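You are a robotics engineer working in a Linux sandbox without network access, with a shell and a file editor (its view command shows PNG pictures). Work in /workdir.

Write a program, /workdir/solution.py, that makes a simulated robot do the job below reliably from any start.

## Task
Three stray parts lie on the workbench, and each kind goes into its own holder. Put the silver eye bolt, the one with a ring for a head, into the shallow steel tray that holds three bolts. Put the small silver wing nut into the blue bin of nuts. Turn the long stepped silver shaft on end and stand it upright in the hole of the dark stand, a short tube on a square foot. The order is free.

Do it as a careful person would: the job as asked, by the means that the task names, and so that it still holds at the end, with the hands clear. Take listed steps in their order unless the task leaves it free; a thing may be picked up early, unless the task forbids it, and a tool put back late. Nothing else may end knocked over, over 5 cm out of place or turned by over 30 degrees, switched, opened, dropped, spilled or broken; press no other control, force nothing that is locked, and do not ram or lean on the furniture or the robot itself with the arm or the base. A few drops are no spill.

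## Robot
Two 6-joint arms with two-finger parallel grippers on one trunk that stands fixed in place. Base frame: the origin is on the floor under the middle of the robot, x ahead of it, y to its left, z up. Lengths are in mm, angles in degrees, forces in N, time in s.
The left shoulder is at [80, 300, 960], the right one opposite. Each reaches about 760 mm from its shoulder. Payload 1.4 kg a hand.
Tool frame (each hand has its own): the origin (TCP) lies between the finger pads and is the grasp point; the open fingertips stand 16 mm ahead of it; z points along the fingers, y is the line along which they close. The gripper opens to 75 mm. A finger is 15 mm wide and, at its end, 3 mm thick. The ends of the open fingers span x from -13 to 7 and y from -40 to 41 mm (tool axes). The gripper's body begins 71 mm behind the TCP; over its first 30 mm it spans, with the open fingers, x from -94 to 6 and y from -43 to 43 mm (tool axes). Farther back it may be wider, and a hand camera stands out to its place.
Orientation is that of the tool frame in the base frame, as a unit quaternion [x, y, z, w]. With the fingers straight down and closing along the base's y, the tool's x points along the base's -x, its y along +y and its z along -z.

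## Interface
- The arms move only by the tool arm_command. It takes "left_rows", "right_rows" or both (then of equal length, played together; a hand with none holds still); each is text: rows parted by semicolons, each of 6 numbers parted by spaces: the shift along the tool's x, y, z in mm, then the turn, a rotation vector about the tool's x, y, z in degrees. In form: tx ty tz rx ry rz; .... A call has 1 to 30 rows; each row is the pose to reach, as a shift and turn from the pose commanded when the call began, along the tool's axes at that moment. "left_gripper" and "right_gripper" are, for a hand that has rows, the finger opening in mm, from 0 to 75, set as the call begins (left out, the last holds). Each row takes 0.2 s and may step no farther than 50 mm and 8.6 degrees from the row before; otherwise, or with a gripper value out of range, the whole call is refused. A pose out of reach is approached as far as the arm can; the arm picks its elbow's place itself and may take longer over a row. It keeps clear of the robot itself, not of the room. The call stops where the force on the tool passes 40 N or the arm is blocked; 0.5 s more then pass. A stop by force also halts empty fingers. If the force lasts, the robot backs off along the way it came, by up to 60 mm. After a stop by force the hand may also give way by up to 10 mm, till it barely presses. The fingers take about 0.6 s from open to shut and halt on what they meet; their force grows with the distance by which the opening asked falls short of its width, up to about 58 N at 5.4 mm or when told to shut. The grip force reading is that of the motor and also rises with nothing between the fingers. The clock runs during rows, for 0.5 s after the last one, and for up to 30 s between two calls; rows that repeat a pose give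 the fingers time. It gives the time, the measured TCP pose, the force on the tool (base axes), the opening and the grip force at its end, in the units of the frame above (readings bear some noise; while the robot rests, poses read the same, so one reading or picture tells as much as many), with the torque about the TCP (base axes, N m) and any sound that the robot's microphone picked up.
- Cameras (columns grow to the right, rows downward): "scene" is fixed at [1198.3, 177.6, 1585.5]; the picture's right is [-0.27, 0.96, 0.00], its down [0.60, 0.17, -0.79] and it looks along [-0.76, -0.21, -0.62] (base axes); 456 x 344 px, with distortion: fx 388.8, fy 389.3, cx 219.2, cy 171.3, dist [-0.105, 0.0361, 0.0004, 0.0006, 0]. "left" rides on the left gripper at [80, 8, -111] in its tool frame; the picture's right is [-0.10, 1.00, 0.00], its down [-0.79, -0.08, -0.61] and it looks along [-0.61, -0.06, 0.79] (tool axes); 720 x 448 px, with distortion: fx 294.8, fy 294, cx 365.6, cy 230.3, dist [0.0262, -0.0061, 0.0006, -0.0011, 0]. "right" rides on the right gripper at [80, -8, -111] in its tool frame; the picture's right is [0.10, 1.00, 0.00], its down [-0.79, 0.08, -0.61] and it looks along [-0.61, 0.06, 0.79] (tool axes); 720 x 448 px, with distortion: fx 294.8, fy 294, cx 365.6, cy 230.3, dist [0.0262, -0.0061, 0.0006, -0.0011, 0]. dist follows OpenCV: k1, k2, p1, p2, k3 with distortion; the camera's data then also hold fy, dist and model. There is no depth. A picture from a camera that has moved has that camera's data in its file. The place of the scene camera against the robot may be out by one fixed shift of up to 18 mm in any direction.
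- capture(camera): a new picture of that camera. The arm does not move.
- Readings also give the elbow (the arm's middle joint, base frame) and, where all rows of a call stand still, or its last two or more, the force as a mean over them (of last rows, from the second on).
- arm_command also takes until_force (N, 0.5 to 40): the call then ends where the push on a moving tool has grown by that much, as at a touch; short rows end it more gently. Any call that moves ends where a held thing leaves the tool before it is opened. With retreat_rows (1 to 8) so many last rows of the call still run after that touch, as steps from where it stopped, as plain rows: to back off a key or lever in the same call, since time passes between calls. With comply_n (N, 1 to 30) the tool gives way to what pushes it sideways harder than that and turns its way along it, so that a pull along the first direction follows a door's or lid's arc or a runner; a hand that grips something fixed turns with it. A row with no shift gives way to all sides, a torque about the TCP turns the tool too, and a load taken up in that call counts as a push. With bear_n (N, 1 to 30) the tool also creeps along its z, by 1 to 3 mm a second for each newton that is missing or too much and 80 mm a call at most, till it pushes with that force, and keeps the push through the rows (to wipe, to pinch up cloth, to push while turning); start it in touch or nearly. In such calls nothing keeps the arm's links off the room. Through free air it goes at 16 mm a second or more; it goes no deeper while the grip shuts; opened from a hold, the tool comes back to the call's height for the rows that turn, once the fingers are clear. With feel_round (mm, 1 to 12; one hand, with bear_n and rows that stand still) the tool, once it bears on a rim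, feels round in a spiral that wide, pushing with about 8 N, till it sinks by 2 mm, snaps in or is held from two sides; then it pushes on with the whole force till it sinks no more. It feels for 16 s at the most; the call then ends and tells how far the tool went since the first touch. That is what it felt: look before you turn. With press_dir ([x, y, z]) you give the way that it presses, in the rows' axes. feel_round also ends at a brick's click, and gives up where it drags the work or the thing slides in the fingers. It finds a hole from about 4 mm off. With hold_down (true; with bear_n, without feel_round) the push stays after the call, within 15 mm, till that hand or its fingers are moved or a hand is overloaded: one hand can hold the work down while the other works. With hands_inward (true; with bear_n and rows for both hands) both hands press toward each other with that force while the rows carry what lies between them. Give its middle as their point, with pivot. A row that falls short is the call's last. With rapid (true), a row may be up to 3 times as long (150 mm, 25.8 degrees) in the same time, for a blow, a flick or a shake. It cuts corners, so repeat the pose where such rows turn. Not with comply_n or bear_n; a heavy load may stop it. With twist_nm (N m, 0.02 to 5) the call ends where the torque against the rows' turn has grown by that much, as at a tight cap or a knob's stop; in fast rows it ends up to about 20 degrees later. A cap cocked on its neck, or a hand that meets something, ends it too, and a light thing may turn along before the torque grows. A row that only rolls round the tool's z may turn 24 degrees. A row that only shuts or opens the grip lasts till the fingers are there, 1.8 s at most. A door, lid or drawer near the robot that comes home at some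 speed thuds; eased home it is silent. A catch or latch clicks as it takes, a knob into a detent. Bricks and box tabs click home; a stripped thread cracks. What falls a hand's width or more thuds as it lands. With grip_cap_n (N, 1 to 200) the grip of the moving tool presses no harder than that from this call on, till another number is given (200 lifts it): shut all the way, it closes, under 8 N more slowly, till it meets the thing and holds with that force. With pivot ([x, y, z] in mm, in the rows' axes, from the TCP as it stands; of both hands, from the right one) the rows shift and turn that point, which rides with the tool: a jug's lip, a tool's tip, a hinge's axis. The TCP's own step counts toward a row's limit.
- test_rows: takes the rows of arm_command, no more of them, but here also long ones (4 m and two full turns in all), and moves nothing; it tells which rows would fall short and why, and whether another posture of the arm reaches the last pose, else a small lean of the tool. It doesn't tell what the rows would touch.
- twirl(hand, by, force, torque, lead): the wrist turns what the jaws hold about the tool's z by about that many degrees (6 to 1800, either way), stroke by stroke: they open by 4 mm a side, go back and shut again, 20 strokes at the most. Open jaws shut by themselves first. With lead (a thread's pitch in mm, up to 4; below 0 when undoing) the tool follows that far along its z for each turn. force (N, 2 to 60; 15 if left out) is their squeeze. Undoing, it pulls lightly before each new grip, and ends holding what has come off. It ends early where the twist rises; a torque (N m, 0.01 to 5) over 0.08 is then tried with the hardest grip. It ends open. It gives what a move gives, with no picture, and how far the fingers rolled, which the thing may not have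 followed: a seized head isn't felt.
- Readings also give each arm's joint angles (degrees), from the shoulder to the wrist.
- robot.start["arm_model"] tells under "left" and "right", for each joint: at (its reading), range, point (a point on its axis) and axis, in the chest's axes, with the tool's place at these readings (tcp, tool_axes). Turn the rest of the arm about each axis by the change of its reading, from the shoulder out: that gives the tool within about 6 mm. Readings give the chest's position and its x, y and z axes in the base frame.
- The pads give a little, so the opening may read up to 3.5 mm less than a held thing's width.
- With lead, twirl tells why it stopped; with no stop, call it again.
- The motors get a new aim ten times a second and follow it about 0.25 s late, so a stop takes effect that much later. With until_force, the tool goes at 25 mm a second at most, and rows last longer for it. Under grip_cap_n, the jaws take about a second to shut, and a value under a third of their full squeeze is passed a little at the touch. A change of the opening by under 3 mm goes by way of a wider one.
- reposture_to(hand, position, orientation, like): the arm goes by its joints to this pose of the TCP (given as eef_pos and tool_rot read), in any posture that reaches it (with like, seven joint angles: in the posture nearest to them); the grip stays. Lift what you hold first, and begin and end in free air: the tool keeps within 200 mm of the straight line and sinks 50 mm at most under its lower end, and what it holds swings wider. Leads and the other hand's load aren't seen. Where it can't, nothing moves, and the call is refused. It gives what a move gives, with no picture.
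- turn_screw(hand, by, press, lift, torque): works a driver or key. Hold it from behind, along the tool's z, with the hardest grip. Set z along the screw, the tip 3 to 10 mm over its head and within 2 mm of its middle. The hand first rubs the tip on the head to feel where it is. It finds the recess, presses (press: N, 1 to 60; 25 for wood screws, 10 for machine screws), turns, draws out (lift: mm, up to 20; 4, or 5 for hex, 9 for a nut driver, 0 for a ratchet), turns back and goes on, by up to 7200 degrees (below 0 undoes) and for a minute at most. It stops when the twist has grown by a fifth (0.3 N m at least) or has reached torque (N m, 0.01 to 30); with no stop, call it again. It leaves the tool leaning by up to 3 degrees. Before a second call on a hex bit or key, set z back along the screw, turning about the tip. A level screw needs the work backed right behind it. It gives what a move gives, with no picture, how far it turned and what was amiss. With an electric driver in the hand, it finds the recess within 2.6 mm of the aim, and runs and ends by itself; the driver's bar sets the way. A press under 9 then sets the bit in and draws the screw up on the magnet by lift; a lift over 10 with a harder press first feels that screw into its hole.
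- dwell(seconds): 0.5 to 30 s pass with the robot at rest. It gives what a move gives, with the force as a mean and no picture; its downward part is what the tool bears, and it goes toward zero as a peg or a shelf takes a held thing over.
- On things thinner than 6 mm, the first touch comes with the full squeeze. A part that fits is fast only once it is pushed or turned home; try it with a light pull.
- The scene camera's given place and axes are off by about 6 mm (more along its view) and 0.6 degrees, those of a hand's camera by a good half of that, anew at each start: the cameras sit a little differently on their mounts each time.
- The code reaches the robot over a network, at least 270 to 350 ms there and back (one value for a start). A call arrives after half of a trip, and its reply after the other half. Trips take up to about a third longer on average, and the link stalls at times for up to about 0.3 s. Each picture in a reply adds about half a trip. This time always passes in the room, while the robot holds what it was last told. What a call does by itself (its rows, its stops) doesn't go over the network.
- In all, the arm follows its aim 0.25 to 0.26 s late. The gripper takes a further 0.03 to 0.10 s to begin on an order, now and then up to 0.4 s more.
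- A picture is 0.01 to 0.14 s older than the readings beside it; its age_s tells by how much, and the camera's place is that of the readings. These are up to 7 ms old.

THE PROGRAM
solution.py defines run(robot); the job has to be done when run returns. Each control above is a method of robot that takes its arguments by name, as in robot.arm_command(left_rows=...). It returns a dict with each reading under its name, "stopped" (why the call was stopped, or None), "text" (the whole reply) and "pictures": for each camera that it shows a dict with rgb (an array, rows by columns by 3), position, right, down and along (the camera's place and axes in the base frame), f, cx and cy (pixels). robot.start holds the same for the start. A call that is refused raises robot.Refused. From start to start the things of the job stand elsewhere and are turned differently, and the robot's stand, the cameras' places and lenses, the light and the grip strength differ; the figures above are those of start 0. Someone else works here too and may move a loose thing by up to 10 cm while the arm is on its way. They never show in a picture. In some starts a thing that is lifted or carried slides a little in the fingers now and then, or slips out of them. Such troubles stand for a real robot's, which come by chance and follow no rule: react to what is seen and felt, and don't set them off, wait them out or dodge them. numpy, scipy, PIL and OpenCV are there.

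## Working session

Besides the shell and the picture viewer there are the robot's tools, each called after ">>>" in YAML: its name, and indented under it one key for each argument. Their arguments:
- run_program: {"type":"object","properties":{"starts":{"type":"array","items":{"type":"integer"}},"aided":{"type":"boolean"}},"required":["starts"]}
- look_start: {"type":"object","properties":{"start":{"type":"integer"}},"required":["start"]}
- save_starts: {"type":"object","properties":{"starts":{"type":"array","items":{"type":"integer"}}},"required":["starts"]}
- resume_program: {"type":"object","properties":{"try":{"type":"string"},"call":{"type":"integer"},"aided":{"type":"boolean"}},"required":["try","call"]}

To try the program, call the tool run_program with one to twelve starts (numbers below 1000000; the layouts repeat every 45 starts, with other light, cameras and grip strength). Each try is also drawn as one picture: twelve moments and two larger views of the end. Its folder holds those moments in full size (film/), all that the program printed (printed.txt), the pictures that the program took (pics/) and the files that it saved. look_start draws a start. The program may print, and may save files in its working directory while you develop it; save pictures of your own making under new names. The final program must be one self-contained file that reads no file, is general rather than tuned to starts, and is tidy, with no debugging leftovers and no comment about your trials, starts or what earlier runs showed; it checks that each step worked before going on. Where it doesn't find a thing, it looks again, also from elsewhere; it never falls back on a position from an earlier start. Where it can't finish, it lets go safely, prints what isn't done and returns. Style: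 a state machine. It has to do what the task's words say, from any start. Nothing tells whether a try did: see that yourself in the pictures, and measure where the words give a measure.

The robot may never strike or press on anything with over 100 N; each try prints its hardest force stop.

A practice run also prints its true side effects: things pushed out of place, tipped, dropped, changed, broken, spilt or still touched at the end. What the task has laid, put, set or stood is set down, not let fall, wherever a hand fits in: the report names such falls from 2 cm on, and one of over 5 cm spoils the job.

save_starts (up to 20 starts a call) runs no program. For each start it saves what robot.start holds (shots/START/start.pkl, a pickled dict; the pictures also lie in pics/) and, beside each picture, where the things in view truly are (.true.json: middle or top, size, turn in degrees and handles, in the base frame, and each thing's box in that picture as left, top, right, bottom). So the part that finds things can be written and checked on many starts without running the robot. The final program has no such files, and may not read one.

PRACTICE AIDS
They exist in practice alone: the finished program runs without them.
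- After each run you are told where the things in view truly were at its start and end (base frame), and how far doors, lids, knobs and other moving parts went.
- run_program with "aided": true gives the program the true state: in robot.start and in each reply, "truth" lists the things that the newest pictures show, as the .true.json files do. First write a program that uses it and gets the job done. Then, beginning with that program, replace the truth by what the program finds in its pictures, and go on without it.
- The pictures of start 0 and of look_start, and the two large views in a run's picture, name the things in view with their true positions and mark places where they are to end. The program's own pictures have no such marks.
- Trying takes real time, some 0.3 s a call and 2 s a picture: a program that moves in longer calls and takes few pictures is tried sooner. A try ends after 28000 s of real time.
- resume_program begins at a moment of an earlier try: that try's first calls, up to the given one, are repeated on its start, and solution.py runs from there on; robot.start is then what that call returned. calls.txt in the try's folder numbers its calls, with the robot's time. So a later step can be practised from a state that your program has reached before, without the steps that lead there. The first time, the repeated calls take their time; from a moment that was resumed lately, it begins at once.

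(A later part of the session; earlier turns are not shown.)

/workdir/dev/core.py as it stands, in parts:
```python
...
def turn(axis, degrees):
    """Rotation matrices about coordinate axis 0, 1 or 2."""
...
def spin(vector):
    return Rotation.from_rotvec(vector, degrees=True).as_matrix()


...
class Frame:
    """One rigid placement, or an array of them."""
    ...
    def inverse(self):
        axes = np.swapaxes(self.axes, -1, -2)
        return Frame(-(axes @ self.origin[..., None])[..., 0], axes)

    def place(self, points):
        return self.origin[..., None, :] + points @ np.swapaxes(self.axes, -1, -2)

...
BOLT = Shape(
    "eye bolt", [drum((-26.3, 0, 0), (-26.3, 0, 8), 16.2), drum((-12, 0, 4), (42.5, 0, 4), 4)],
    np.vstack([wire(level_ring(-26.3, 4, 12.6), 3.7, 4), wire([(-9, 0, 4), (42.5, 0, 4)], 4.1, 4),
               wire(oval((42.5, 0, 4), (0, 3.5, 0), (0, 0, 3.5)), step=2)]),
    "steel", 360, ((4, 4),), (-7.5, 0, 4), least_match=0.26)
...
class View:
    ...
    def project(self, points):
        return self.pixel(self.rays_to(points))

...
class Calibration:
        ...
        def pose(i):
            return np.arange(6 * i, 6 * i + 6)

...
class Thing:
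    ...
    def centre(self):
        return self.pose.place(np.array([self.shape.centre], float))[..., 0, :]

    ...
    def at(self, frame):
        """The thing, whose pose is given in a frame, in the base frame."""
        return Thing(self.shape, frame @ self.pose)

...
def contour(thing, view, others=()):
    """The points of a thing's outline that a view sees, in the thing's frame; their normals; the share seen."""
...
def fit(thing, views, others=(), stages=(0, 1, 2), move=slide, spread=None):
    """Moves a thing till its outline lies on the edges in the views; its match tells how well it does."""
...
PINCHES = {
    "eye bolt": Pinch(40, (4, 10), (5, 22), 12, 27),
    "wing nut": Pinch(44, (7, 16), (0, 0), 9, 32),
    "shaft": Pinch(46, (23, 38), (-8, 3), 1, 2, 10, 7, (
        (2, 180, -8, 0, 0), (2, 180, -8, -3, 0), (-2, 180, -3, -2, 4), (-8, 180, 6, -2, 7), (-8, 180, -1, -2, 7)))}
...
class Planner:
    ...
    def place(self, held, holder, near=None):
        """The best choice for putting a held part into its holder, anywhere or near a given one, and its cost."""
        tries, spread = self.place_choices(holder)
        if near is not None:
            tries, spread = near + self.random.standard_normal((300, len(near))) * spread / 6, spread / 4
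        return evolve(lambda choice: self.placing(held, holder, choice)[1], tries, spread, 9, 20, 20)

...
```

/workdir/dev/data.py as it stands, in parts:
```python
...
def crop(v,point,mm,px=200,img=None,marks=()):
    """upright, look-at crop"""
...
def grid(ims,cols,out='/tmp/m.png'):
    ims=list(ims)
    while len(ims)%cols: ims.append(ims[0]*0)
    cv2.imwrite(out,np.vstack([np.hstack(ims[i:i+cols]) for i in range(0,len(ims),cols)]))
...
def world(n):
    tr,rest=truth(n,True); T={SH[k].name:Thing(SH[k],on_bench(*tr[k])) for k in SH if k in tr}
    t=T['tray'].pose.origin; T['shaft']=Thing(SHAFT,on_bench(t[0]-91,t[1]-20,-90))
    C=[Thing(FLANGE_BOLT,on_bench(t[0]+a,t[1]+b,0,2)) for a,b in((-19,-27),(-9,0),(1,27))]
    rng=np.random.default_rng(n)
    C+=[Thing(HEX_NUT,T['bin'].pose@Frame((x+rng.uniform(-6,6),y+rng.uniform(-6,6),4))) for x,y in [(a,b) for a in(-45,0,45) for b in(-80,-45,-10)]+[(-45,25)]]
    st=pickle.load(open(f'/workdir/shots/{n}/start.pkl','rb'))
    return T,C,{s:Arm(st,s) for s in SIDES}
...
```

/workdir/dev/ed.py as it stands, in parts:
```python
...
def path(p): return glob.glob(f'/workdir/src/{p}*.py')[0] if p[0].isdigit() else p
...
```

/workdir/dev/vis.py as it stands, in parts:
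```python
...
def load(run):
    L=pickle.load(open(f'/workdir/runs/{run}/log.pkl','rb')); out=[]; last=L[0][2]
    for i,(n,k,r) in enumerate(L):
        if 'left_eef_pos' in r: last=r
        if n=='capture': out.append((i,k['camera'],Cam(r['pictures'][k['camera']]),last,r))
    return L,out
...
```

View /tmp/m.png

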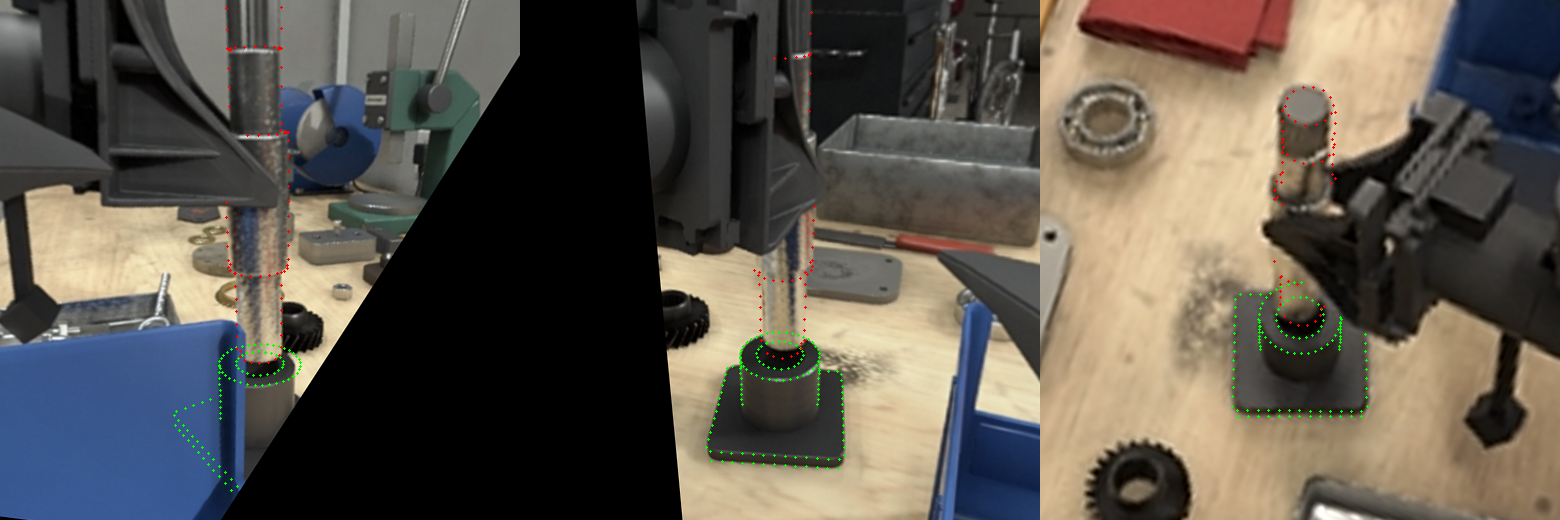

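```bash
cd /workdir; cat src/50_plan.py
```

```text
# ---------------------------------------------------------------- planning

@dataclass(eq=False)
class Pinch:
    """How a thing may be gripped across the x axis of a site on it, and which grips suit its job best.

    A choice of grip holds the place along that axis, heading, tilt, bank and how far the tool stays back.
    The fields give the opening before and the widths in the grip, the limits of the choice, and an extra cost
    for a risky grip, which is also made lightly, lest it flick the thing away.
    """
    opening: float
    widths: tuple
    along: tuple
    bite: float
    askew: float
    bank: float = 0.0
    back: float = 0.0
    ideals: tuple = ((8, 0, 28, 0, 0), (8, 180, 28, 0, 0), (8, 0, 44, 0, 0), (8, 180, 44, 0, 0))
    site: Frame = Frame()
    risk: float = 0.0

    @property
    def ranges(self):
        return [self.along, (-90, 270), (-35, 50), (-self.bank, self.bank), (0, self.back)]

    @property
    def loose(self):
        return self.widths[1] + 6

    @property
    def force(self):
        return LIGHT_FORCE if self.risk else FULL_FORCE


PINCHES = {
    "eye bolt": Pinch(40, (4, 10), (5, 22), 12, 27),
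    "wing nut": Pinch(44, (7, 16), (0, 0), 9, 32),
    "shaft": Pinch(46, (23, 38), (-8, 3), 1, 2, 10, 7, (
        (2, 180, -8, 0, 0), (2, 180, -8, -3, 0), (-2, 180, -3, -2, 4), (-8, 180, 6, -2, 7), (-8, 180, -1, -2, 7)))}
SHIFT_PINCHES = {
    "eye bolt": [PINCHES["eye bolt"], Pinch(24, (4, 10), (0, 30), 12, 15, 25, risk=3)]
    + [Pinch(50, (27, 36), (0, 0), 12, 8, site=Frame((-26.3, 0, 0), turn(2, yaw)), risk=2) for yaw in (-30, 0, 30)],
    "wing nut": [PINCHES["wing nut"], Pinch(24, (7, 16), (0, 0), 9, 12, 25, risk=3),
                 Pinch(56, (30, 43), (0, 0), 9, 8, site=Frame(axes=turn(2, 90)), risk=3)],
    "shaft": [PINCHES["shaft"], Pinch(42, (21, 28), (58, 80), 2, 3, 15)],
    "bin": [Pinch(44, (1, 8), (-half, half), 6, 3, 3, site=Frame((x, y, 113), turn(2, yaw)))
            for x, y, yaw, half in ((0, 114, 0, 48), (72, 0, 90, 85), (-72, 0, 90, 85))]}
HOLDERS = {"eye bolt": "tray", "wing nut": "bin", "shaft": "stand"}
GRIP, REST = np.s_[..., :5], np.s_[..., 5:]
HOLE_BOTTOM, HOLE_DEPTH, HOLE_PLAY = 8.0, 40.0, 2.6
MOST_SLIDE, SAFE_LEAN, MOST_LEAN = 17.0, 9.0, 14.0
SOUND, HOPELESS = 8.0, 40.0
DRAW, DRAW_TURN = 33.0, 19.0


def attitude(heading, tilt, bank=0.0):
    """Axes of a tool that points down, tilted towards a heading and banked about it."""
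    return turn(2, heading) @ turn(0, bank) @ turn(1, 180 - tilt)


def lowest_tip(tools, opening):
    tips = np.array([(x, side * (opening / 2 + 2), 16) for x in (-8, 5.5) for side in (1, -1)])
    return tools.place(tips)[..., 2].min(-1)


def raised(frames, heights):
    return frames.shifted(np.multiply.outer(heights, UP))


def shortfall(value, wanted, unit):
    return (np.maximum(wanted - value, 0) / unit) ** 2


def upright(stand, heading, height, lean=0.0):
    """Poses of the shaft with its round end at a height over the bottom of the stand's hole, leant to the heading."""
    hole = Frame(stand.pose.origin, turn(2, heading) @ turn(1, 90 + lean))
    return raised(hole, HOLE_BOTTOM + height) @ SHAFT_FOOT.inverse()


def seating(choice):
    """Heading, way left to slide and lean of the shaft as it is let go; the more it leans, the less deep it gets."""
    lean = np.clip(choice[..., 2], 0, MOST_LEAN)
    rest = np.maximum(np.clip(choice[..., 1], 0, MOST_SLIDE), HOLE_DEPTH - HOLE_PLAY / np.radians(lean + 0.01))
    return choice[..., 0], rest, lean


def grip_poses(thing, pinch, choice):
    """Tool poses for choices of grip, the thing as it then lies in the tool, and the cost of each."""
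    along, heading, tilt, bank, back = np.moveaxis(choice, -1, 0)
    along, back = np.clip(along, *pinch.along), np.clip(back, 0, pinch.back)
    bank = np.clip(bank, -pinch.bank, pinch.bank)
    straight = np.round(heading / 180) * 180
    middle = np.stack(np.broadcast_arrays(along, *thing.shape.centre[1:]), -1)
    behind = Frame(np.multiply.outer(-pinch.bite - back, UP))
    tools = [thing.pose @ pinch.site @ Frame(middle, attitude(angle, tilt, bank)) @ behind
             for angle in (heading, straight)]
    rise = np.maximum(thing.pose.origin[..., 2] - lowest_tip(tools[0], pinch.opening), 0)
    cost = ((heading - straight) / pinch.askew) ** 4 + (tilt / 42) ** 4
    cost += (rise / 4) ** 2 + (bank / 15) ** 2 + (back / 8) ** 2 + pinch.risk
    return raised(tools[0], rise), Thing(thing.shape, raised(tools[1], rise).inverse() @ thing.pose), cost


class Planner:
    """Rates and chooses the poses and paths of one arm among the things and the other arm.

    Paths and viewpoints also keep above a floor: the bench, or the top of things whose place is not known.
    """

    def __init__(self, arm, things, other_arm, bench, floor):
        self.arm, self.other_arm, self.bench, self.floor = arm, other_arm, bench, floor
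        self.obstacles = [Thing(replace(thing.shape, solids=thing.shape.solids[1:]), thing.pose)
                          if thing.shape in CONTENTS else thing for thing in things]
        self.random = np.random.default_rng(0)

    def gaps(self, middles, radii):
        """Distances of balls from the nearest thing, as far as they are small."""
        low = middles[..., 2] - radii < BENCH + 240
        points = middles[low]
        nearest = np.full(len(points), 80.0)
        for thing in self.obstacles:
            near = np.flatnonzero(abs(points[:, 0] - thing.pose.origin[0]) < thing.shape.reach + 45)
            near = near[abs(points[near, 1] - thing.pose.origin[1]) < thing.shape.reach + 45]
            nearest[near] = np.minimum(nearest[near], thing.distance(points[near]))
        gaps = np.full(low.shape, 80.0)
        gaps[low] = nearest
        return gaps - radii

    def strain(self, tools):
        return shortfall(self.arm.slack(tools), 7, 2.2)

    def cost(self, tools, opening, loads=()):
        """Cost of working poses, with loads given as balls, for nearness to things and to the joints' limits."""
        cost = self.strain(tools)
        fair = cost < 12
        middles, radii = self.arm.balls(tools[fair], opening)
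        gaps = [np.minimum(self.gaps(middles, radii), middles[..., 2] - BENCH - radii + 14 * (radii < 5))]
        gaps = np.concatenate(gaps + [self.gaps(places[fair], sizes) for places, sizes in loads], -1)
        crowding = shortfall(gaps, 11, 4) + 3 * np.maximum(3 - gaps, 0)
        cost[fair] += np.minimum((crowding ** 3).sum(-1) ** (1 / 3), 100)
        return cost + 100 * ~fair

    def clearances(self, tools, opening, held=None):
        """Least distances of the arm and its load from the things, from the floor and from the other arm."""
        middles, radii = self.arm.balls(tools, opening, held)
        floor = np.where(middles[..., 0] + radii > AREA[0], self.floor, BENCH)
        stout, (others, sizes) = (radii > 10) | (radii < 2), self.other_arm
        between = [(length(middles[..., stout, :] - other) - radii[stout]).min(-1) - size - 15
                   for other, size in zip(others, sizes) if not 2 <= size <= 10]
        over_floor = middles[..., 2] - floor - radii
        return np.array([self.gaps(middles, radii).min(-1), over_floor.min(-1), np.min(between, 0)])

    def scatter(self, ranges, count):
        low, high = np.array(ranges, float).T
        return self.random.uniform(low, high, (count, len(low))), (high - low) / 9

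    def taking(self, part, pinch, choice):
        tools, held, cost = grip_poses(part, pinch, choice)
        tips = Arm.HAND[Arm.HAND[:, 3] < 3]
        *closing, (places, radii) = [(tools.place(tips[:, :3] + np.outer(tips[:, 4], (0, width, 0))), tips[:, 3])
                                     for width in np.linspace(pinch.widths[0], pinch.opening, 4)]
        cost += shortfall((part.distance(places) - radii).min(-1), 7, 1.5)
        return tools, held, cost + self.cost(tools, pinch.opening, closing)

    def laying(self, held, box, choice):
        """Tool poses that lay a held part into a box, for choices of x, y, heading, tilt, bank and fall."""
        shape, opening = held.shape, PINCHES[held.shape.name].loose
        x, y = np.clip(choice[:, :2], 15 - box.shape.floor[:2], box.shape.floor[:2] - 15).T
        heading, tilt, bank, fall = choice[:, 2:].T
        floor = box.pose.origin[2] + box.shape.floor[2]
        tools = Frame(box.pose.place(np.c_[x, y, x * 0]), attitude(heading, tilt, bank))
        tools = tools.shifted(tools.origin - held.at(tools).centre)
        middles, radii = held.at(tools).balls
        lowest = np.minimum(lowest_tip(tools, opening) + 2, (middles[..., 2] - radii).min(-1))
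        tools = raised(tools, floor + np.maximum(fall, 0) - lowest)
        part = held.at(tools)
        drop = part.centre[:, 2] - floor - shape.centre[2]
        flat = Frame(part.centre - np.outer(drop, UP), turn(2, part.pose.yaw)) @ Frame(-np.array(shape.centre))
        cost = shortfall(-drop, 0, 14) + (bank / 45) ** 2
        return tools, cost + self.cost(tools, opening, [part.balls, Thing(shape, flat).balls])

    def standing(self, held, stand, choice):
        """Tool poses that stand the held shaft in its hole, for choices of seating."""
        heading, rest, lean = seating(choice)
        tools = upright(stand, heading, rest, lean) @ held.pose.inverse()
        hover = raised(tools, HOLE_DEPTH + 10 - rest)
        cost = rest / 8 + lean / 3 + (lean / 5) ** 2 + shortfall(SAFE_LEAN, lean, 2.2)
        cost += (self.arm.joints(tools)[:, 4] / 60) ** 2
        return tools, cost + self.cost(tools, PINCHES["shaft"].opening) + self.strain(hover)

    def placing(self, held, holder, choice):
        """Tool poses that put a held part into its holder, and their cost."""
        return (self.standing if holder.shape is STAND else self.laying)(held, holder, choice)

    def place_choices(self, holder):
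        if holder.shape is STAND:
            return self.scatter([(0, 360), (-10, MOST_SLIDE), (-SAFE_LEAN, MOST_LEAN + 1)], 6000)
        x, y = holder.shape.floor[:2] - 15
        return self.scatter([(-x, x), (-y, y), (-130, 130), (-25, 60), (-40, 40), (-20, 40)], 15000)

    def place(self, held, holder, near=None):
        """The best choice for putting a held part into its holder, anywhere or near a given one, and its cost."""
        tries, spread = self.place_choices(holder)
        if near is not None:
            tries, spread = near + self.random.standard_normal((300, len(near))) * spread / 6, spread / 4
        return evolve(lambda choice: self.placing(held, holder, choice)[1], tries, spread, 9, 20, 20)

    def grips(self, thing, pinch):
        """A hundred promising choices of grip, the best first, their spread and their least cost."""
        def cost(choice):
            return self.taking(thing, pinch, choice)[2]

        tries, spread = self.scatter(pinch.ranges, 4000)
        tries[:, 1] = np.round(tries[:, 1] / 180) * 180 + self.random.normal(0, pinch.askew, len(tries))
        spread[1] = pinch.askew / 2
        tries = tries[np.argsort(cost(tries))[:90]]
        best, least = evolve(cost, tries, spread, 5, 8)
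        return np.vstack([np.tile(best, (10, 1)), tries]), spread, least

    def ideals(self, part, holder):
        """The ideal grips on a part, each with the cost of putting the part so held into its holder."""
        pinch = PINCHES[part.shape.name]
        grips = np.array(pinch.ideals, float)
        return [(grip, self.place(grip_poses(part, pinch, grip)[1], holder)[1]) for grip in grips]

    def job(self, part, holder):
        """The best choices of grip and of place for bringing a part to its holder, and their cost."""
        pinch = PINCHES[part.shape.name]

        def whole(choice):
            held, cost = self.taking(part, pinch, choice[GRIP])[1:]
            torque = part.shape.weight * (choice[:, 0] - part.shape.centre[0])
            return cost + (torque / 60) ** 2 + self.placing(held, holder, choice[REST])[1]

        grips, grip_spread, least = self.grips(part, pinch)
        if least > HOPELESS:
            return None, np.inf
        places, spread = self.place_choices(holder)
        which = np.arange(len(places)) % len(grips)
        held, costs = self.taking(part, pinch, grips)[1:]
        costs = costs[which] + self.placing(Thing(part.shape, held.pose[which]), holder, places)[1]
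        tries = np.c_[grips[which], places][np.argsort(costs)[:40]]
        return evolve(whole, tries, np.r_[grip_spread, spread], 11, 30, 20)

    def pinches(self, part):
        """The two best ways of gripping a part in order to shift it."""
        return sorted(SHIFT_PINCHES[part.shape.name], key=lambda pinch: self.grips(part, pinch)[2])[:2]

    def shift(self, part, pinch, taker, ideals):
        """The best choices of grip and of x, y and yaw for moving a part to where the taker grips it well."""
        dragged, final = part.shape is SHAFT, PINCHES[part.shape.name]
        least_rest = min(rest for grip, rest in ideals)
        ideals = [(grip, rest - least_rest) for grip, rest in ideals if rest < least_rest + 4]

        def whole(choice):
            held, cost = self.taking(part, pinch, choice[GRIP])[1:]
            there = Thing(part.shape, slide(part.pose, choice[REST]))
            cost += self.cost(there.pose @ held.pose.inverse(), pinch.opening, [there.balls])
            cost += np.min([taker.taking(there, final, np.tile(grip, (len(choice), 1)))[2] + rest
                            for grip, rest in ideals], 0)
            margin = self.bench.margin(there.balls[0]).min(-1)
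            cost += shortfall(margin, 25 if dragged else 35, 8) + shortfall(margin, 14, 0.5)
            for share in (0.25, 0.5, 0.75) if dragged else ():
                passing = Thing(part.shape, slide(part.pose, choice[REST] * share))
                cost += shortfall(self.gaps(*passing.balls).min(-1), 0, 1)
            return cost + length(choice[REST] * (1, 1, 2)) / (40 if dragged else 200)

        grips, grip_spread, least = self.grips(part, pinch)
        if least > HOPELESS:
            return None, np.inf
        most = np.array((90, 120, 50) if dragged else (150, 220, 90))
        moves, spread = self.scatter(np.c_[-most, most], 2000)
        moves *= self.random.uniform(0.2, 1, (len(moves), 1))
        tries = np.c_[grips[np.arange(len(moves)) % len(grips)], moves]
        return evolve(whole, tries, np.r_[grip_spread, spread], 9, 15, 20)

    def draws(self, box):
        """Small moves of a box by x, y and yaw, each with a cost for its turn and for the room that it takes."""
        def room(move):
            poses = slide(box.pose, np.outer((0.5, 1), move))
            gaps = [Thing(box.shape, poses).distance(thing.balls[0]) - thing.balls[1]
                    for thing in self.obstacles if thing.shape is not HEX_NUT]
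            return min(np.hstack(gaps).min(), self.bench.margin(Thing(box.shape, poses).balls[0]).min() + 10)

        toward = (self.arm.base - box.centre) * (1, 1, 0)
        moves = [turn(2, bearing) @ toward * DRAW / length(toward) + yaw * UP
                 for bearing, yaw in product(range(0, 360, 60), (-DRAW_TURN, 0, DRAW_TURN))]
        wanted = min(room(np.zeros(3)), 8)
        return [(move, shortfall(room(move), wanted, 2) + abs(move[2]) / 20) for move in moves]

    def draw(self, box, pinch, move):
        """The best choice of grip for sliding a box by x, y and yaw, and its cost."""
        there = Thing(box.shape, slide(box.pose, move))

        def whole(choice):
            tools, held, cost = self.taking(box, pinch, choice)
            middles, radii = self.arm.balls(tools, pinch.opening)
            cost += shortfall((box.distance(middles) - radii).min(-1), 10, 3)
            return cost + self.cost(there.pose @ held.pose.inverse(), pinch.opening)

        choice, cost = evolve(whole, *self.grips(box, pinch)[:2], 8)
        return np.r_[choice, move], cost

    def way_out(self, tool, opening, held, height):
        """Tool poses from a working pose up by a height, along the roomiest of several ways.

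        A load is kept from the bench's edge, the farther the higher it is, in case it slips.
        """
        back, lean, inward = table((0, 0.4, 0.8), (0, 0.06, 0.12, 0.2), (0, 0.5, 1) if held else (0,))
        steps = np.linspace(0, height, 9)[:, None, None]
        outward = (tool.origin - self.arm.base) * (1, 1, 0)
        backward = tool.axes[:, 2] * (1, 1, 0) / min(tool.axes[2, 2], -0.5)
        way = UP + np.outer(back, backward) + np.outer(inward, (1, 0, 0))
        swing = steps * np.outer(lean, np.cross(outward / length(outward), UP))
        tools = Frame(tool.origin + steps * way, spin(swing.reshape(-1, 3)).reshape(9, -1, 3, 3) @ tool.axes)
        cost = self.cost(tools, opening, [held.at(tools).balls] if held else [])
        if held and not held.shape.weight:
            cost += shortfall(held.at(tools).centre[..., 0] - self.bench.edge, 25 + steps[..., 0], 25)
        return tools[:, np.argmin(cost.mean(0) + lean + 0.2 * abs(back - 0.4) + 0.4 * inward)]

    def route(self, start, end, opening, held):
        """Corners of a path between two joint vectors, and whether it is clear.

        It is lifted at the shoulder as far as is needed, and takes other detours where that is not enough.
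        """
        def corners(detours):
            path = np.tile([start, start, end, end], (len(detours), 1, 1))
            low = np.minimum(self.arm.limits[:, 0] + 5, path[:, 1:3])
            high = np.maximum(self.arm.limits[:, 1] - 5, path[:, 1:3])
            path[:, 1:3] = np.clip(path[:, 1:3] + detours.reshape(-1, 2, 6), low, high)
            return path

        def survey(detours):
            path = corners(detours)
            legs = travel_between(path[:, :-1], path[:, 1:]) + 1e-6
            run = np.linspace(0, legs.sum(-1), 33)[..., None] - legs.cumsum(-1) + legs
            q = start + (np.clip(run / legs, 0, 1)[..., None] * np.diff(path, axis=1)).sum(-2)
            return self.clearances(self.arm.true_tool(q), opening, held), legs.sum(-1)

        def cost(detours):
            gaps, way = survey(detours)
            return (shortfall(gaps, 35, 8) + shortfall(gaps, 15, 1)).sum(0).mean(0) * (1 + way / 200) + way / 300

        def is_clear(detour, wanted):
            gaps = survey(detour[None])[0][..., 0]
            log("route", detour, gaps.min(1), gaps[:, 0], gaps[:, -1])
            return all(gaps.min(1) > np.minimum(gaps[:, [0, -1]].min(1) - 3, wanted))

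        tries = np.zeros((36, 12))
        tries[:, 1], tries[:, 7] = table(*[(0, -4, -9, -15, -22, -30)] * 2)
        detour = tries[cost(tries).argmin()]
        if not is_clear(detour, 20):
            spread = np.tile((12, 10, 15, 25, 20, 35), 2)
            tries = np.vstack([tries, detour + self.random.standard_normal((150, 12)) * spread])
            detour = evolve(cost, tries, spread / 2, 5, 6, 15)[0]
        return corners(detour[None])[0, 1:], is_clear(detour, 6)

    def viewpoint(self, start, points, distance, slope, earlier):
        """A tool pose near a start from which the camera sees some points, and its cost.

        The view is about that far and steep, and unlike the earlier ones.
        """
        middle = points.mean(0)

        def cameras(choice):
            bearing, steep, far, roll, up, side = choice.T
            sight = turn(2, bearing) @ turn(1, 90 + steep)
            aside = turn(2, roll) @ turn(0, -np.clip(up, 12, 26)) @ turn(1, np.clip(side, -25, 25))
            return Frame(middle - sight[..., 2] * far[:, None], sight @ aside)

        def cost(choice):
            camera = cameras(choice)
            tools = camera @ self.arm.seat().inverse()
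            cost = self.strain(tools) + ((choice[:, 1] - slope) / 25) ** 2 + ((choice[:, 2] - distance) / 80) ** 2
            cost += travel_between(start, self.arm.joints(tools)) / 500
            sight = (camera.origin - middle) / abs(choice[:, 2:3])
            for view in earlier:
                before = view.camera.origin - middle
                cost += 5 * np.exp(4 * (sight @ before / length(before) - 1))
            fair = np.argsort(cost)[:400]
            eyes = camera.origin[fair, None]
            hidden = np.any([thing.hides(points + 0 * eyes, eyes) & (thing.distance(points) > 1)
                             for thing in self.obstacles], 0).mean(-1)
            others, sizes = self.other_arm
            beside = length(np.cross(others - middle, sight[fair, None])) - sizes
            hidden += np.any((beside < 10) & (sight[fair] @ (others - middle).T > 45), -1)
            cost[fair] += 15 * hidden + shortfall(self.clearances(tools[fair], OPEN).min(0), 35, 6) - 1000
            return cost + 1000

        ranges = [(-130, 130), (10, 88), (distance - 50, distance + 150), (-180, 180), (12, 26), (-25, 25)]
        tries, spread = self.scatter(ranges, 8000)
        choice, least = evolve(cost, tries, spread / 2, 4, 8, 20)
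        return cameras(choice[None])[0] @ self.arm.seat().inverse(), least
```

```bash
cd /workdir; cat > /tmp/inhand.py <<'E'
from data import *
import core
def part(f,keep):
    d=dict(vars(core)); d.update({'P:'+k:v for k,v in PINCHES.items()}); d['PROXY']=None
    class U(pickle.Unpickler):
        def persistent_load(s,k): return k if k.startswith('/') else d[k]
    j=U(open(f,'rb')).load()[0]
    for v in j.world.views[-keep:]:
        for a in('rgb','depth','wood'):
            if isinstance(getattr(v,a),str): setattr(v,a,np.load(getattr(v,a))['arr_0'])
    return j
if __name__=='__main__':
    ims=[]
    for run in sorted(glob.glob('/workdir/runs/032_start*')):
        for f in sorted(glob.glob(run+'/ck/*_lay.pkl')):
            j=part(f,3)
            if j.part!='eye bolt': continue
            v=[v for v in j.world.views[-3:] if v.arm][-1]
            t=j.hand.held.at(j.hand.tool)
            c=contour(t,v)
            s=fit(t,[v],(),(1,2),lambda p,ch:p@Frame(ch[...,:3]*1.0,spin(np.stack([0*ch[...,0],ch[...,3],ch[...,4]],-1))),(4,3,3,5,5))
            print(run[14:],f[-11:],round(c[2],2),round(s.match,2),t.pose.inverse().place(s.centre[None])[0]-BOLT.centre)
            im=v.rgb[...,::-1].copy()
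            for a,b in v.project(s.pose.place(contour(s,v)[0])): cv2.circle(im,(int(a),int(b)),1,(0,0,255),-1)
            ims.append(im[130:440,215:515])
    grid(ims,4)
E
cp /tmp/inhand.py dev/inhand.py; dev/py dev/inhand.py
```

```text
032_start100 035_lay.pkl 0.61 0.37 [ 3.4 -0.2 -0.9]
032_start101 046_lay.pkl 0.65 0.38 [ 4.1  0.1 -0.9]
032_start107 035_lay.pkl 0.71 0.37 [ 3.1 -0.1  0.4]
032_start152 055_lay.pkl 0.59 0.29 [ 2.  -0.8 -0.5]
032_start43 067_lay.pkl 0.73 0.11 [-1.2  2.2  3.4]
032_start44 069_lay.pkl 0.48 0.33 [-0.6 -0.7  1.6]
032_start71 070_lay.pkl 0.71 0.29 [ 2.5 -3.  -1.2]
032_start91 056_lay.pkl 0.46 0.31 [ 1.8 -0.4  0.6]
032_start96 084_lay.pkl 0.52 0.32 [-0.7 -0.2 -0.7]
032_start97 035_lay.pkl 0.55 0.42 [ 2.9 -0.5 -1.2]
032_start98 048_lay.pkl 0.61 0.4 [ 2.6  0.2 -0.2]
032_start99 114_lay.pkl 0.64 0.36 [ 2.9 -1.8 -0.2]
```

View /tmp/m.png

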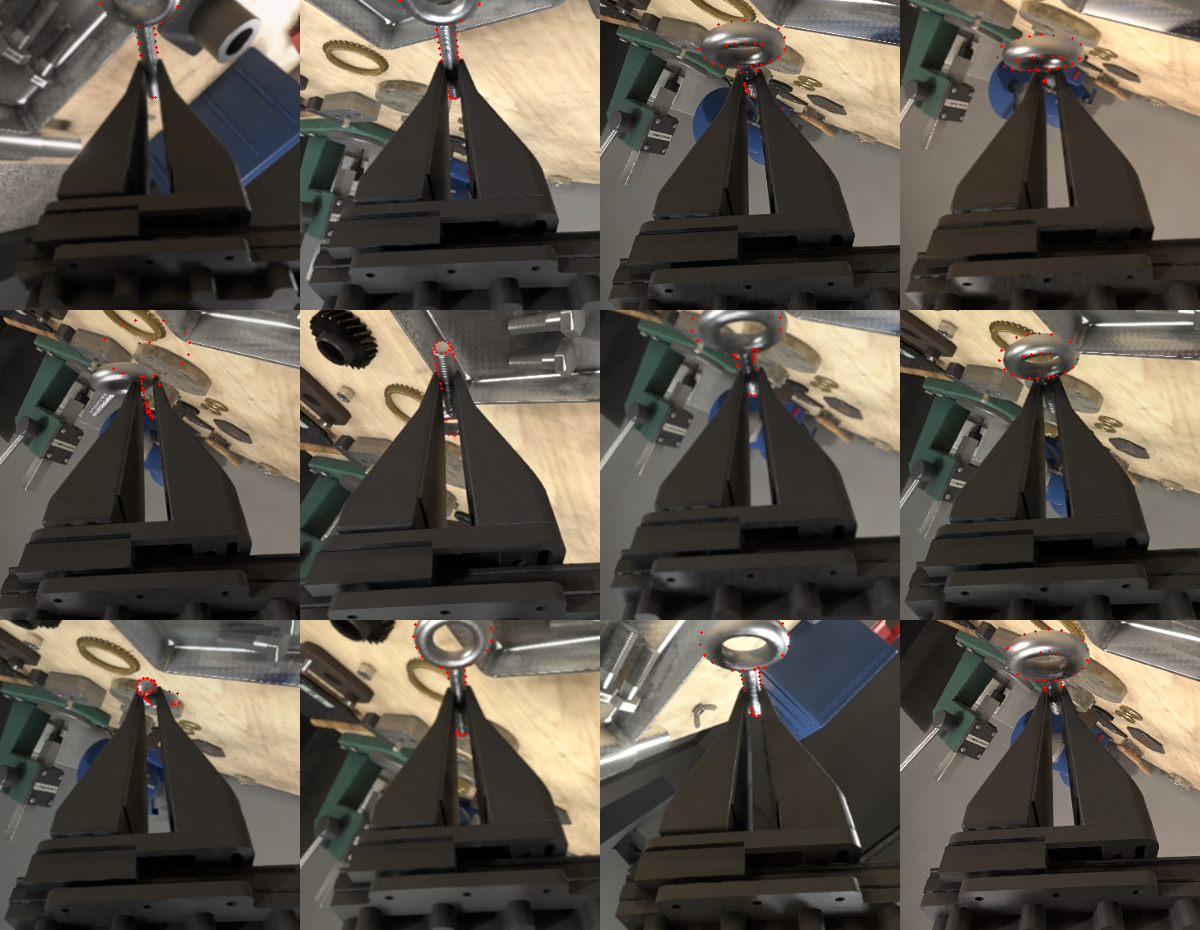

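```bash
cd /workdir; cat > /tmp/ih2.py <<'E'
from inhand import *
out=[]
for run in sorted(glob.glob('/workdir/runs/02[1-9]_start*')+glob.glob('/workdir/runs/03[12]_start*')):
    for f in sorted(glob.glob(run+'/ck/*_lay.pkl')):
        try: j=part(f,3)
        except Exception as e: continue
        if j.part!='eye bolt': continue
        try:
            v=[v for v in j.world.views[-3:] if v.arm][-1]
            t=j.hand.held.at(j.hand.tool)
            c=contour(t,v)
            tool=j.hand.tool
            def slip(pose, change):
                x, z, angle = np.moveaxis(change, -1, 0)
                return tool @ Frame(np.stack([x, 0 * x, z], -1), turn(1, angle)) @ tool.inverse() @ pose
            s=fit(t,[v],(),(1,2),lambda p,ch:p@Frame(ch[...,:3]*1.0,spin(np.stack([0*ch[...,0],ch[...,3],ch[...,4]],-1))),(4,3,3,5,5))
            s2=fit(t,[v],(),(0,1,2),leant if 0 else (lambda p,ch:p@Frame(ch)),(6,6,6))
            out.append((round(s.match,2),round(s2.match,2),round(c[2],2),run[14:],f[-11:-8]))
        except Exception as e: print(run,e)
out.sort(); print(len(out)); print(*out[:14],sep='\n'); print(sorted(o[1] for o in out)[:14])
E
dev/py /tmp/ih2.py 2>&1 | tail -22
```

```text
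70
(0.11, 0.12, np.float64(0.73), '032_start43', '067')
(0.21, 0.13, np.float64(0.52), '029_start79', '091')
(0.24, 0.09, np.float64(0.46), '021_start34', '036')
(0.26, 0.13, np.float64(0.42), '028_start68', '037')
(0.26, 0.24, np.float64(0.57), '022_start31', '036')
(0.26, 0.26, np.float64(0.47), '022_start37', '035')
(0.29, 0.26, np.float64(0.71), '032_start71', '070')
(0.29, 0.27, np.float64(0.45), '029_start78', '035')
(0.29, 0.28, np.float64(0.4), '021_start33', '035')
(0.29, 0.29, np.float64(0.59), '032_start152', '055')
(0.3, 0.26, np.float64(0.67), '027_start152', '055')
(0.3, 0.27, np.float64(0.56), '029_start82', '052')
(0.3, 0.35, np.float64(0.52), '029_start74', '078')
(0.31, 0.29, np.float64(0.62), '022_start30', '035')
[0.09, 0.12, 0.13, 0.13, 0.24, 0.26, 0.26, 0.26, 0.27, 0.27, 0.27, 0.28, 0.29, 0.29]
```

```bash
cd /workdir; for s in 44 97; do W=230 dev/lg 032_start$s | grep -E "^> (lies in|drop|STATE check_box)|\|nut" | tail -8; done; dev/py - <<'E'
from inhand import *
ims=[]
for s,p in((44,(529,-280,869)),(97,(529,-164,875))):
    run=f'032_start{s}'
    fs=sorted(glob.glob(f'/workdir/runs/{run}/ck/*.pkl')); i=[k for k,f in enumerate(fs) if 'check_box' in f][-1]
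    n0=int(os.path.basename(fs[i])[:3]); a=part(fs[i],1); j=part(fs[i+1],40)
    V=j.world.views[len(a.world.views):][:3]
    ims+=[crop(v,np.array(p,float),130,400) for v in V]
grid(ims,3)
E
```

```text
> drop 4.65
#100 r n 5 {'g': 16.8} pos [546.3, -297.1, 878.0] w 17.0 0.0 |nut 545 -291 875 y56 t50
#101 r n 5 {'g': 22.0} pos [547.5, -297.3, 879.4] w 22.0 0.1 |nut 544 -291 875 y56 t50 |bin 579 -211 922 y135 t0
#102 r n 18 pos [551.9, -298.7, 1015.2] w 22.0 0.1 |nut 529 -280 869 y21 t114
> STATE check_box wing nut
> lies in [545.6 -296.5 875.7] <489.9 -208.7 871 y-133 m0.23 v1> <505.9 -191.4 871 y-132 m0.22 v1> <649.1 -231.3 871 y-136 m0.18 v1> <614.3 -265.0 871 y-136 m0.18 v1>
> lies in [545.6 -296.5 875.7] <505.4 -191.6 871 y-132 m0.22 v1> <487.4 -216.3 871 y-148 m0.18 v1> <516.3 -177.3 871 y-136 m0.17 v1> <509.0 -224.1 871 y-139 m0.14 v1>
> lies in [545.6 -296.5 875.7] <490.0 -209.1 871 y-133 m0.22 v1> <506.1 -191.8 871 y-132 m0.21 v1> <558.4 -206.7 871 y-71 m0.19 v1> <474.5 -230.0 871 y-87 m0.09 v1>
> drop 3.91
#71 r n 5 {'g': 15.5} pos [522.5, -164.9, 886.7] w 15.5 0.0 |nut 525 -170 875 y160 t49
#72 r n 5 {'g': 22.0} pos [522.4, -164.7, 886.6] w 22.5 0.1 |nut 524 -172 875 y167 t50
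#73 r n 25 pos [592.1, -164.1, 1046.2] w 22.5 0.0 |nut 529 -164 875 y124 t50
> STATE check_box wing nut
> lies in [522.8 -166.1 874.9] <557.7 -211.7 871 y150 m0.25 v1> <647.8 -256.7 871 y114 m0.23 v1> <593.1 -268.0 871 y147 m0.18 v1> <638.1 -174.8 871 y68 m0.17 v1>
> lies in [522.8 -166.1 874.9] <647.1 -256.4 871 y115 m0.23 v1> <592.7 -267.8 871 y147 m0.18 v1> <615.1 -281.5 871 y142 m0.17 v1> <498.0 -210.7 871 y144 m0.17 v1>
> lies in [522.8 -166.1 874.9] <647.2 -256.2 871 y114 m0.23 v1> <592.7 -267.4 871 y147 m0.18 v1> <498.2 -210.4 871 y144 m0.17 v1> <614.9 -280.3 871 y141 m0.17 v1>
```

View /tmp/m.png

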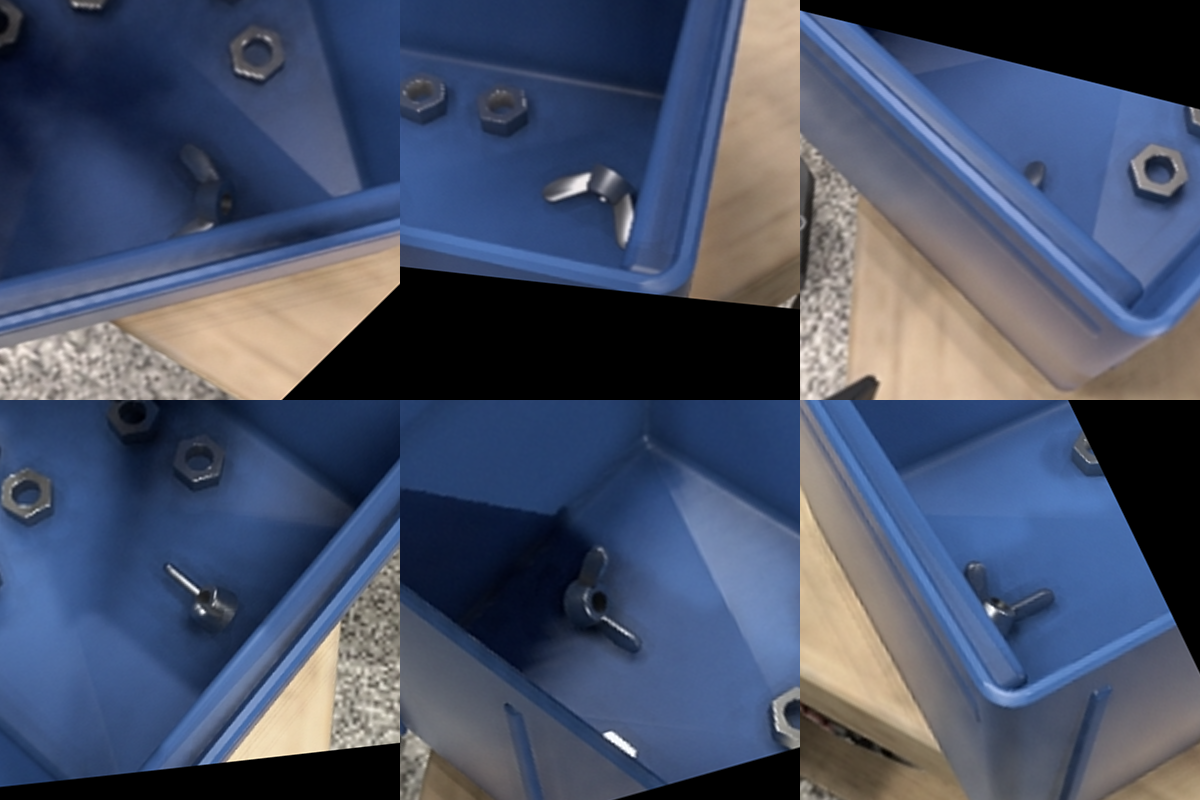

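```bash
cd /workdir; cat dev/ed.py; sed -n 1,100p src/25_shapes.py | grep -n "def \|class \|: .* = \|^    [a-z_]*: " ; sed -n '/^class View/,/^class Calib/p' src/30_views.py; cat build.py
```

```text
import glob
def path(p): return glob.glob(f'/workdir/src/{p}*.py')[0] if p[0].isdigit() else p
def sub(p,a,b,n=1):
    p=path(p); s=open(p).read(); assert a in s,(p,a); open(p,'w').write(s.replace(a,b) if n==0 else s.replace(a,b,n))
def between(p,a,b,new):
    p=path(p); s=open(p).read(); i=s.index(a); j=s.index(b,i) if b else len(s); open(p,'w').write(s[:i]+new+s[j:])
3:def block(low, high):
8:def drum(start, end, radius):
15:def wire(corners, radius=0.0, step=6.0):
26:def oval(middle, first, second):
31:def level_ring(x, z, radius):
35:def rectangle(x, y, z):
39:def open_box(x, y, height, wall, front):
46:class Shape:
52:    name: str
53:    solids: list
54:    outline: np.ndarray
55:    colour: str
56:    period: int
57:    levels: tuple
58:    centre: tuple = (0, 0, 0)
59:    weight: float = 0.0
60:    least_match: float = 0.2
61:    witnesses: int = 2
64:    def reach(self):
68:    def floor(self):
73:    def balls(self):
77:    def distance(self, points):
88:    def hides(self, points, eye):
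98:    def toppled(self, frame):
class View:
    """A picture, the pose of its camera, what in it the robot covers and what looks like the bench's wood."""

    def __init__(self, picture, camera, arm=None, q=None, robot_balls=()):
        self.camera, self.arm, self.q = camera, arm, q
        self.focal = np.array([picture["f"], picture["fy"]], np.float32)
        self.middle = np.array([picture["cx"], picture["cy"]], np.float32)
        self.lens = [float(value) for value in picture["dist"]]
        self.rgb = np.asarray(picture["rgb"], np.uint8)
        self.size = np.array(self.rgb.shape[1::-1])
        self.tied = False
        self.depth = self.robot_depth(robot_balls)
        self.wood = self.find_wood()

    def pixel(self, rays):
        depth = np.maximum(rays[..., 2], 1e-3)
        x, y = rays[..., 0] / depth, rays[..., 1] / depth
        square = np.minimum(x * x + y * y, 3.0)
        k1, k2, p1, p2, k3 = self.lens
        gain = 1 + square * (k1 + square * (k2 + square * k3))
        bent = np.stack([x * gain + 2 * p1 * x * y + p2 * (square + 2 * x * x),
                         y * gain + p1 * (square + 2 * y * y) + 2 * p2 * x * y], -1)
        return np.clip(bent * self.focal + self.middle, -3000, 3000)

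    def rays_to(self, points):
        return (points - self.camera.origin.astype(points.dtype)) @ self.camera.axes.astype(points.dtype)

    def project(self, points):
        return self.pixel(self.rays_to(points))

    def robot_depth(self, robot_balls):
        """How far the robot is at each pixel, in steps of 5 mm; 255 where it is not in the picture."""
        depth = np.full(self.rgb.shape[:2], 255, np.uint8)
        balls = [(ray, radius) for middles, radii in robot_balls for ray, radius in zip(self.rays_to(middles), radii)]
        for ray, radius in sorted(balls, key=lambda ball: -ball[0][2]):
            if ray[2] > max(radius + 10, 0.5 * length(ray)):
                middle = tuple(int(value) for value in self.pixel(ray))
                cv2.circle(depth, middle, int(radius * self.focal[0] / ray[2]) + 2, min(int(ray[2] / 5), 254), -1)
        return cv2.morphologyEx(depth, cv2.MORPH_OPEN, np.ones((9, 9), np.uint8))

    def shows(self, points):
        """Whether points lie in the picture and not behind the robot."""
        rays = self.rays_to(points)
        pixels = self.pixel(rays).astype(int)
        inside = np.clip(pixels, 2, self.size - 3)
        depth = self.depth[inside[..., 1], inside[..., 0]]
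        return (rays[..., 2] > 0) & (pixels == inside).all(-1) & ((depth == 255) | (rays[..., 2] / 5 < depth))

    def sample(self, image, points):
        """Values of an image at a two-dimensional array of points; zero outside the picture."""
        return cv2.remap(image, self.project(points).astype(np.float32), None, cv2.INTER_LINEAR)

    def find_wood(self):
        colour = np.log(blur(self.rgb.astype(np.float32), 1.0) + 8)
        red, green, blue = cv2.split(colour)
        hue = np.dstack([red - green, green - blue, colour.mean(-1)])
        probe = self.sample(hue, bench_grid(AREA, 8)).reshape(-1, 3)
        probe = probe[(probe[:, 0] + probe[:, 1] > 0.12) & (probe[:, 0] < 0.35) & (probe[:, 2] > 4.5)]
        if len(probe) < 20:
            return np.zeros_like(self.depth)
        usual = np.median(probe, 0)
        warmth = hue[..., :2] @ usual[:2] / (usual[:2] @ usual[:2])
        tint = hue[..., :2] @ np.array([usual[1], -usual[0]]) / length(usual[:2])
        wood = (warmth > 0.5) & (warmth < 1.8) & (abs(tint) < 0.06) & (hue[..., 2] > usual[2] - 0.9)
        wood = cv2.morphologyEx(wood.astype(np.uint8), cv2.MORPH_CLOSE, np.ones((3, 3), np.uint8))
        wood = cv2.morphologyEx(wood, cv2.MORPH_OPEN, np.ones((7, 7), np.uint8))
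        return cv2.erode(wood, np.ones((5, 5), np.uint8), borderValue=0)

    def grain(self, step, sigma):
        """The wood's grain as seen from straight above, and where it is seen."""
        points = bench_grid(AREA, step)
        *colours, wood = cv2.split(self.sample(np.dstack([self.rgb, self.wood]).astype(np.float32), points))
        grey = np.log(sum(colours) / 3 + 8)
        steep = self.camera.origin[2] - BENCH > 0.25 * length(self.rays_to(points))
        seen = ((wood > 0.99) & steep).astype(np.float32)
        fine, coarse = (blur(grey * seen, s / step) / (blur(seen, s / step) + 1e-4) for s in (sigma, 4 * sigma))
        return np.tanh((fine - coarse) / 0.04) * seen, seen


def match_patches(first, second, step, half, reach):
    """Bench points of the first grain picture and where they show in the second."""
    (grain, seen), (other, other_seen) = first, second
    half, reach = int(half / step), int(reach / step)
    other = cv2.copyMakeBorder(other, reach, reach, reach, reach, cv2.BORDER_CONSTANT, value=0) + 1e-4
    box = (2 * half + 1, 2 * half + 1)
    usable = (cv2.blur(seen, box) > 0.65) & (cv2.blur(other_seen, box) > 0.4)
    places = [(i, j) for i in range(half, grain.shape[0] - half, int(18 / step))
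              for j in range(half, grain.shape[1] - half, int(18 / step)) if usable[i, j]]
    found = []
    for i, j in places[::len(places) // 160 + 1]:
        window = other[i - half:i + half + 2 * reach + 1, j - half:j + half + 2 * reach + 1]
        score = cv2.matchTemplate(window, grain[i - half:i + half + 1, j - half:j + half + 1], cv2.TM_CCORR_NORMED)
        u, v = np.unravel_index(score.argmax(), score.shape)
        if score[u, v] > 0.4 and 0 < u < 2 * reach and 0 < v < 2 * reach:
            du, dv = ((c - a) / (4 * b - 2 * a - 2 * c + 1e-9)
                      for a, b, c in (score[u - 1:u + 2, v], score[u, v - 1:v + 2]))
            found.append((i, j, i + u + du - reach, j + v + dv - reach))
    found = np.array(found, float).reshape(-1, 2, 2) * step + (AREA[0], AREA[2])
    return found[:, 0].copy(), found[:, 1].copy()


def tie(view, other, reach):
    """Rays of two views that meet the same bench points, or None if the grain does not match."""
    view = copy.copy(view)
    guess = view.camera
    for step, sigma, half, reach, tolerance in ((2, 2.0, 30, reach, 5.0), (1, 1.5, 20, 10, 2.0), (1, 1.2, 16, 4, 1.2)):
        here, there = match_patches(view.grain(step, sigma), other.grain(step, sigma), step, half, reach)
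        if len(here) < 10:
            return None
        if step > 1:
            agree = cv2.estimateAffine2D(here, there, ransacReprojThreshold=tolerance)[1]
        else:
            agree = cv2.findHomography(here, there, cv2.RANSAC, tolerance)[1]
        if agree is None or agree.sum() < 10:
            return None
        here, there = (np.c_[points, np.full(len(points), BENCH)][agree.ravel() > 0] for points in (here, there))
        rays = view.rays_to(here)

        def misfit(change):
            return np.r_[(meet_bench(guess.nudged(change), rays) - there).ravel() * 2 / tolerance,
                         change / (15, 15, 15, 5, 5, 5)]

        view.camera = guess.nudged(least_squares(misfit, np.zeros(6), loss="soft_l1", max_nfev=15).x)
    return (rays, other.rays_to(there)) if len(rays) >= 15 and agree.mean() > 0.5 else None


FINGERTIPS = np.array([[3.7, -39.6, 16.0], [3.7, 39.6, 16.0]])


def find_fingertips(views):
    """Pixels of the two open fingertips: the tops of what stays dark in all of a hand's pictures."""
    brightest = np.max([blur(view.rgb.max(-1).astype(np.float32), 0.6) for view in views], 0)
    expected = views[0].pixel(views[0].arm.camera.inverse().place(FINGERTIPS))
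    tips = []
    for u, v in expected.astype(int):
        window = cv2.resize(brightest[v - 25:v + 45, u - 35:u + 35], None, fx=4, fy=4)
        dark = (window < 1.3 * np.percentile(window, 12) + 22).astype(np.uint8)
        labels = cv2.connectedComponents(cv2.morphologyEx(dark, cv2.MORPH_OPEN, np.ones((7, 7), np.uint8)))[1]
        if not labels[-1].any():
            return None
        rows, columns = np.nonzero(labels == 1 + np.bincount(labels[-1])[1:].argmax())
        depth = (rows - rows.min()) / 4
        if not (20 < np.sum(depth < 6) / 16 < 55 and 170 < np.sum(depth < 20) / 16 < 330):
            return None
        tips.append(((columns[depth < 1.5].mean() - 1.5) / 4 + u - 35, (rows.min() - 1.5) / 4 + v - 25))
    across, down = np.diff(tips - expected, axis=0)[0]
    return np.array(tips) if abs(across) < 10 and abs(down) < 3.5 else None


class Calibration:
import glob,sys,re
text='\n\n'.join(open(f).read().strip('\n')+'\n' for f in sorted(glob.glob('/workdir/src/*.py')))
open('/workdir/dev/core.py','w').write(text+'\n\ndef log(*a): pass\n')
if 'final' in sys.argv: open('/workdir/solution.py','w').write(re.sub(r'(?m)^ *log\(.*\n','',text))
else: open('/workdir/solution.py','w').write(text+open('/workdir/dev/tail.py').read())
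```

```bash
cd /workdir; grep -hoE "\|nut [0-9]+ -?[0-9]+ 8(6|7)[0-9] y-?[0-9]+ t[0-9]+" runs/0[23]*/calls.log | awk '{print $4, $6}' | sort | uniq -c | sort -rn | head -20
```

```text
    169 870 t0
     65 874 t0
     34 870 t1
     21 875 t50
      9 870 t3
      9 870 t2
      6 869 t114
      4 870 t7
      3 876 t49
      3 875 t49
      2 879 t27
      2 878 t33
      2 878 t1
      2 877 t11
      2 876 t44
      2 872 t2
      2 870 t90
      1 879 t49
      1 879 t34
      1 879 t26
```

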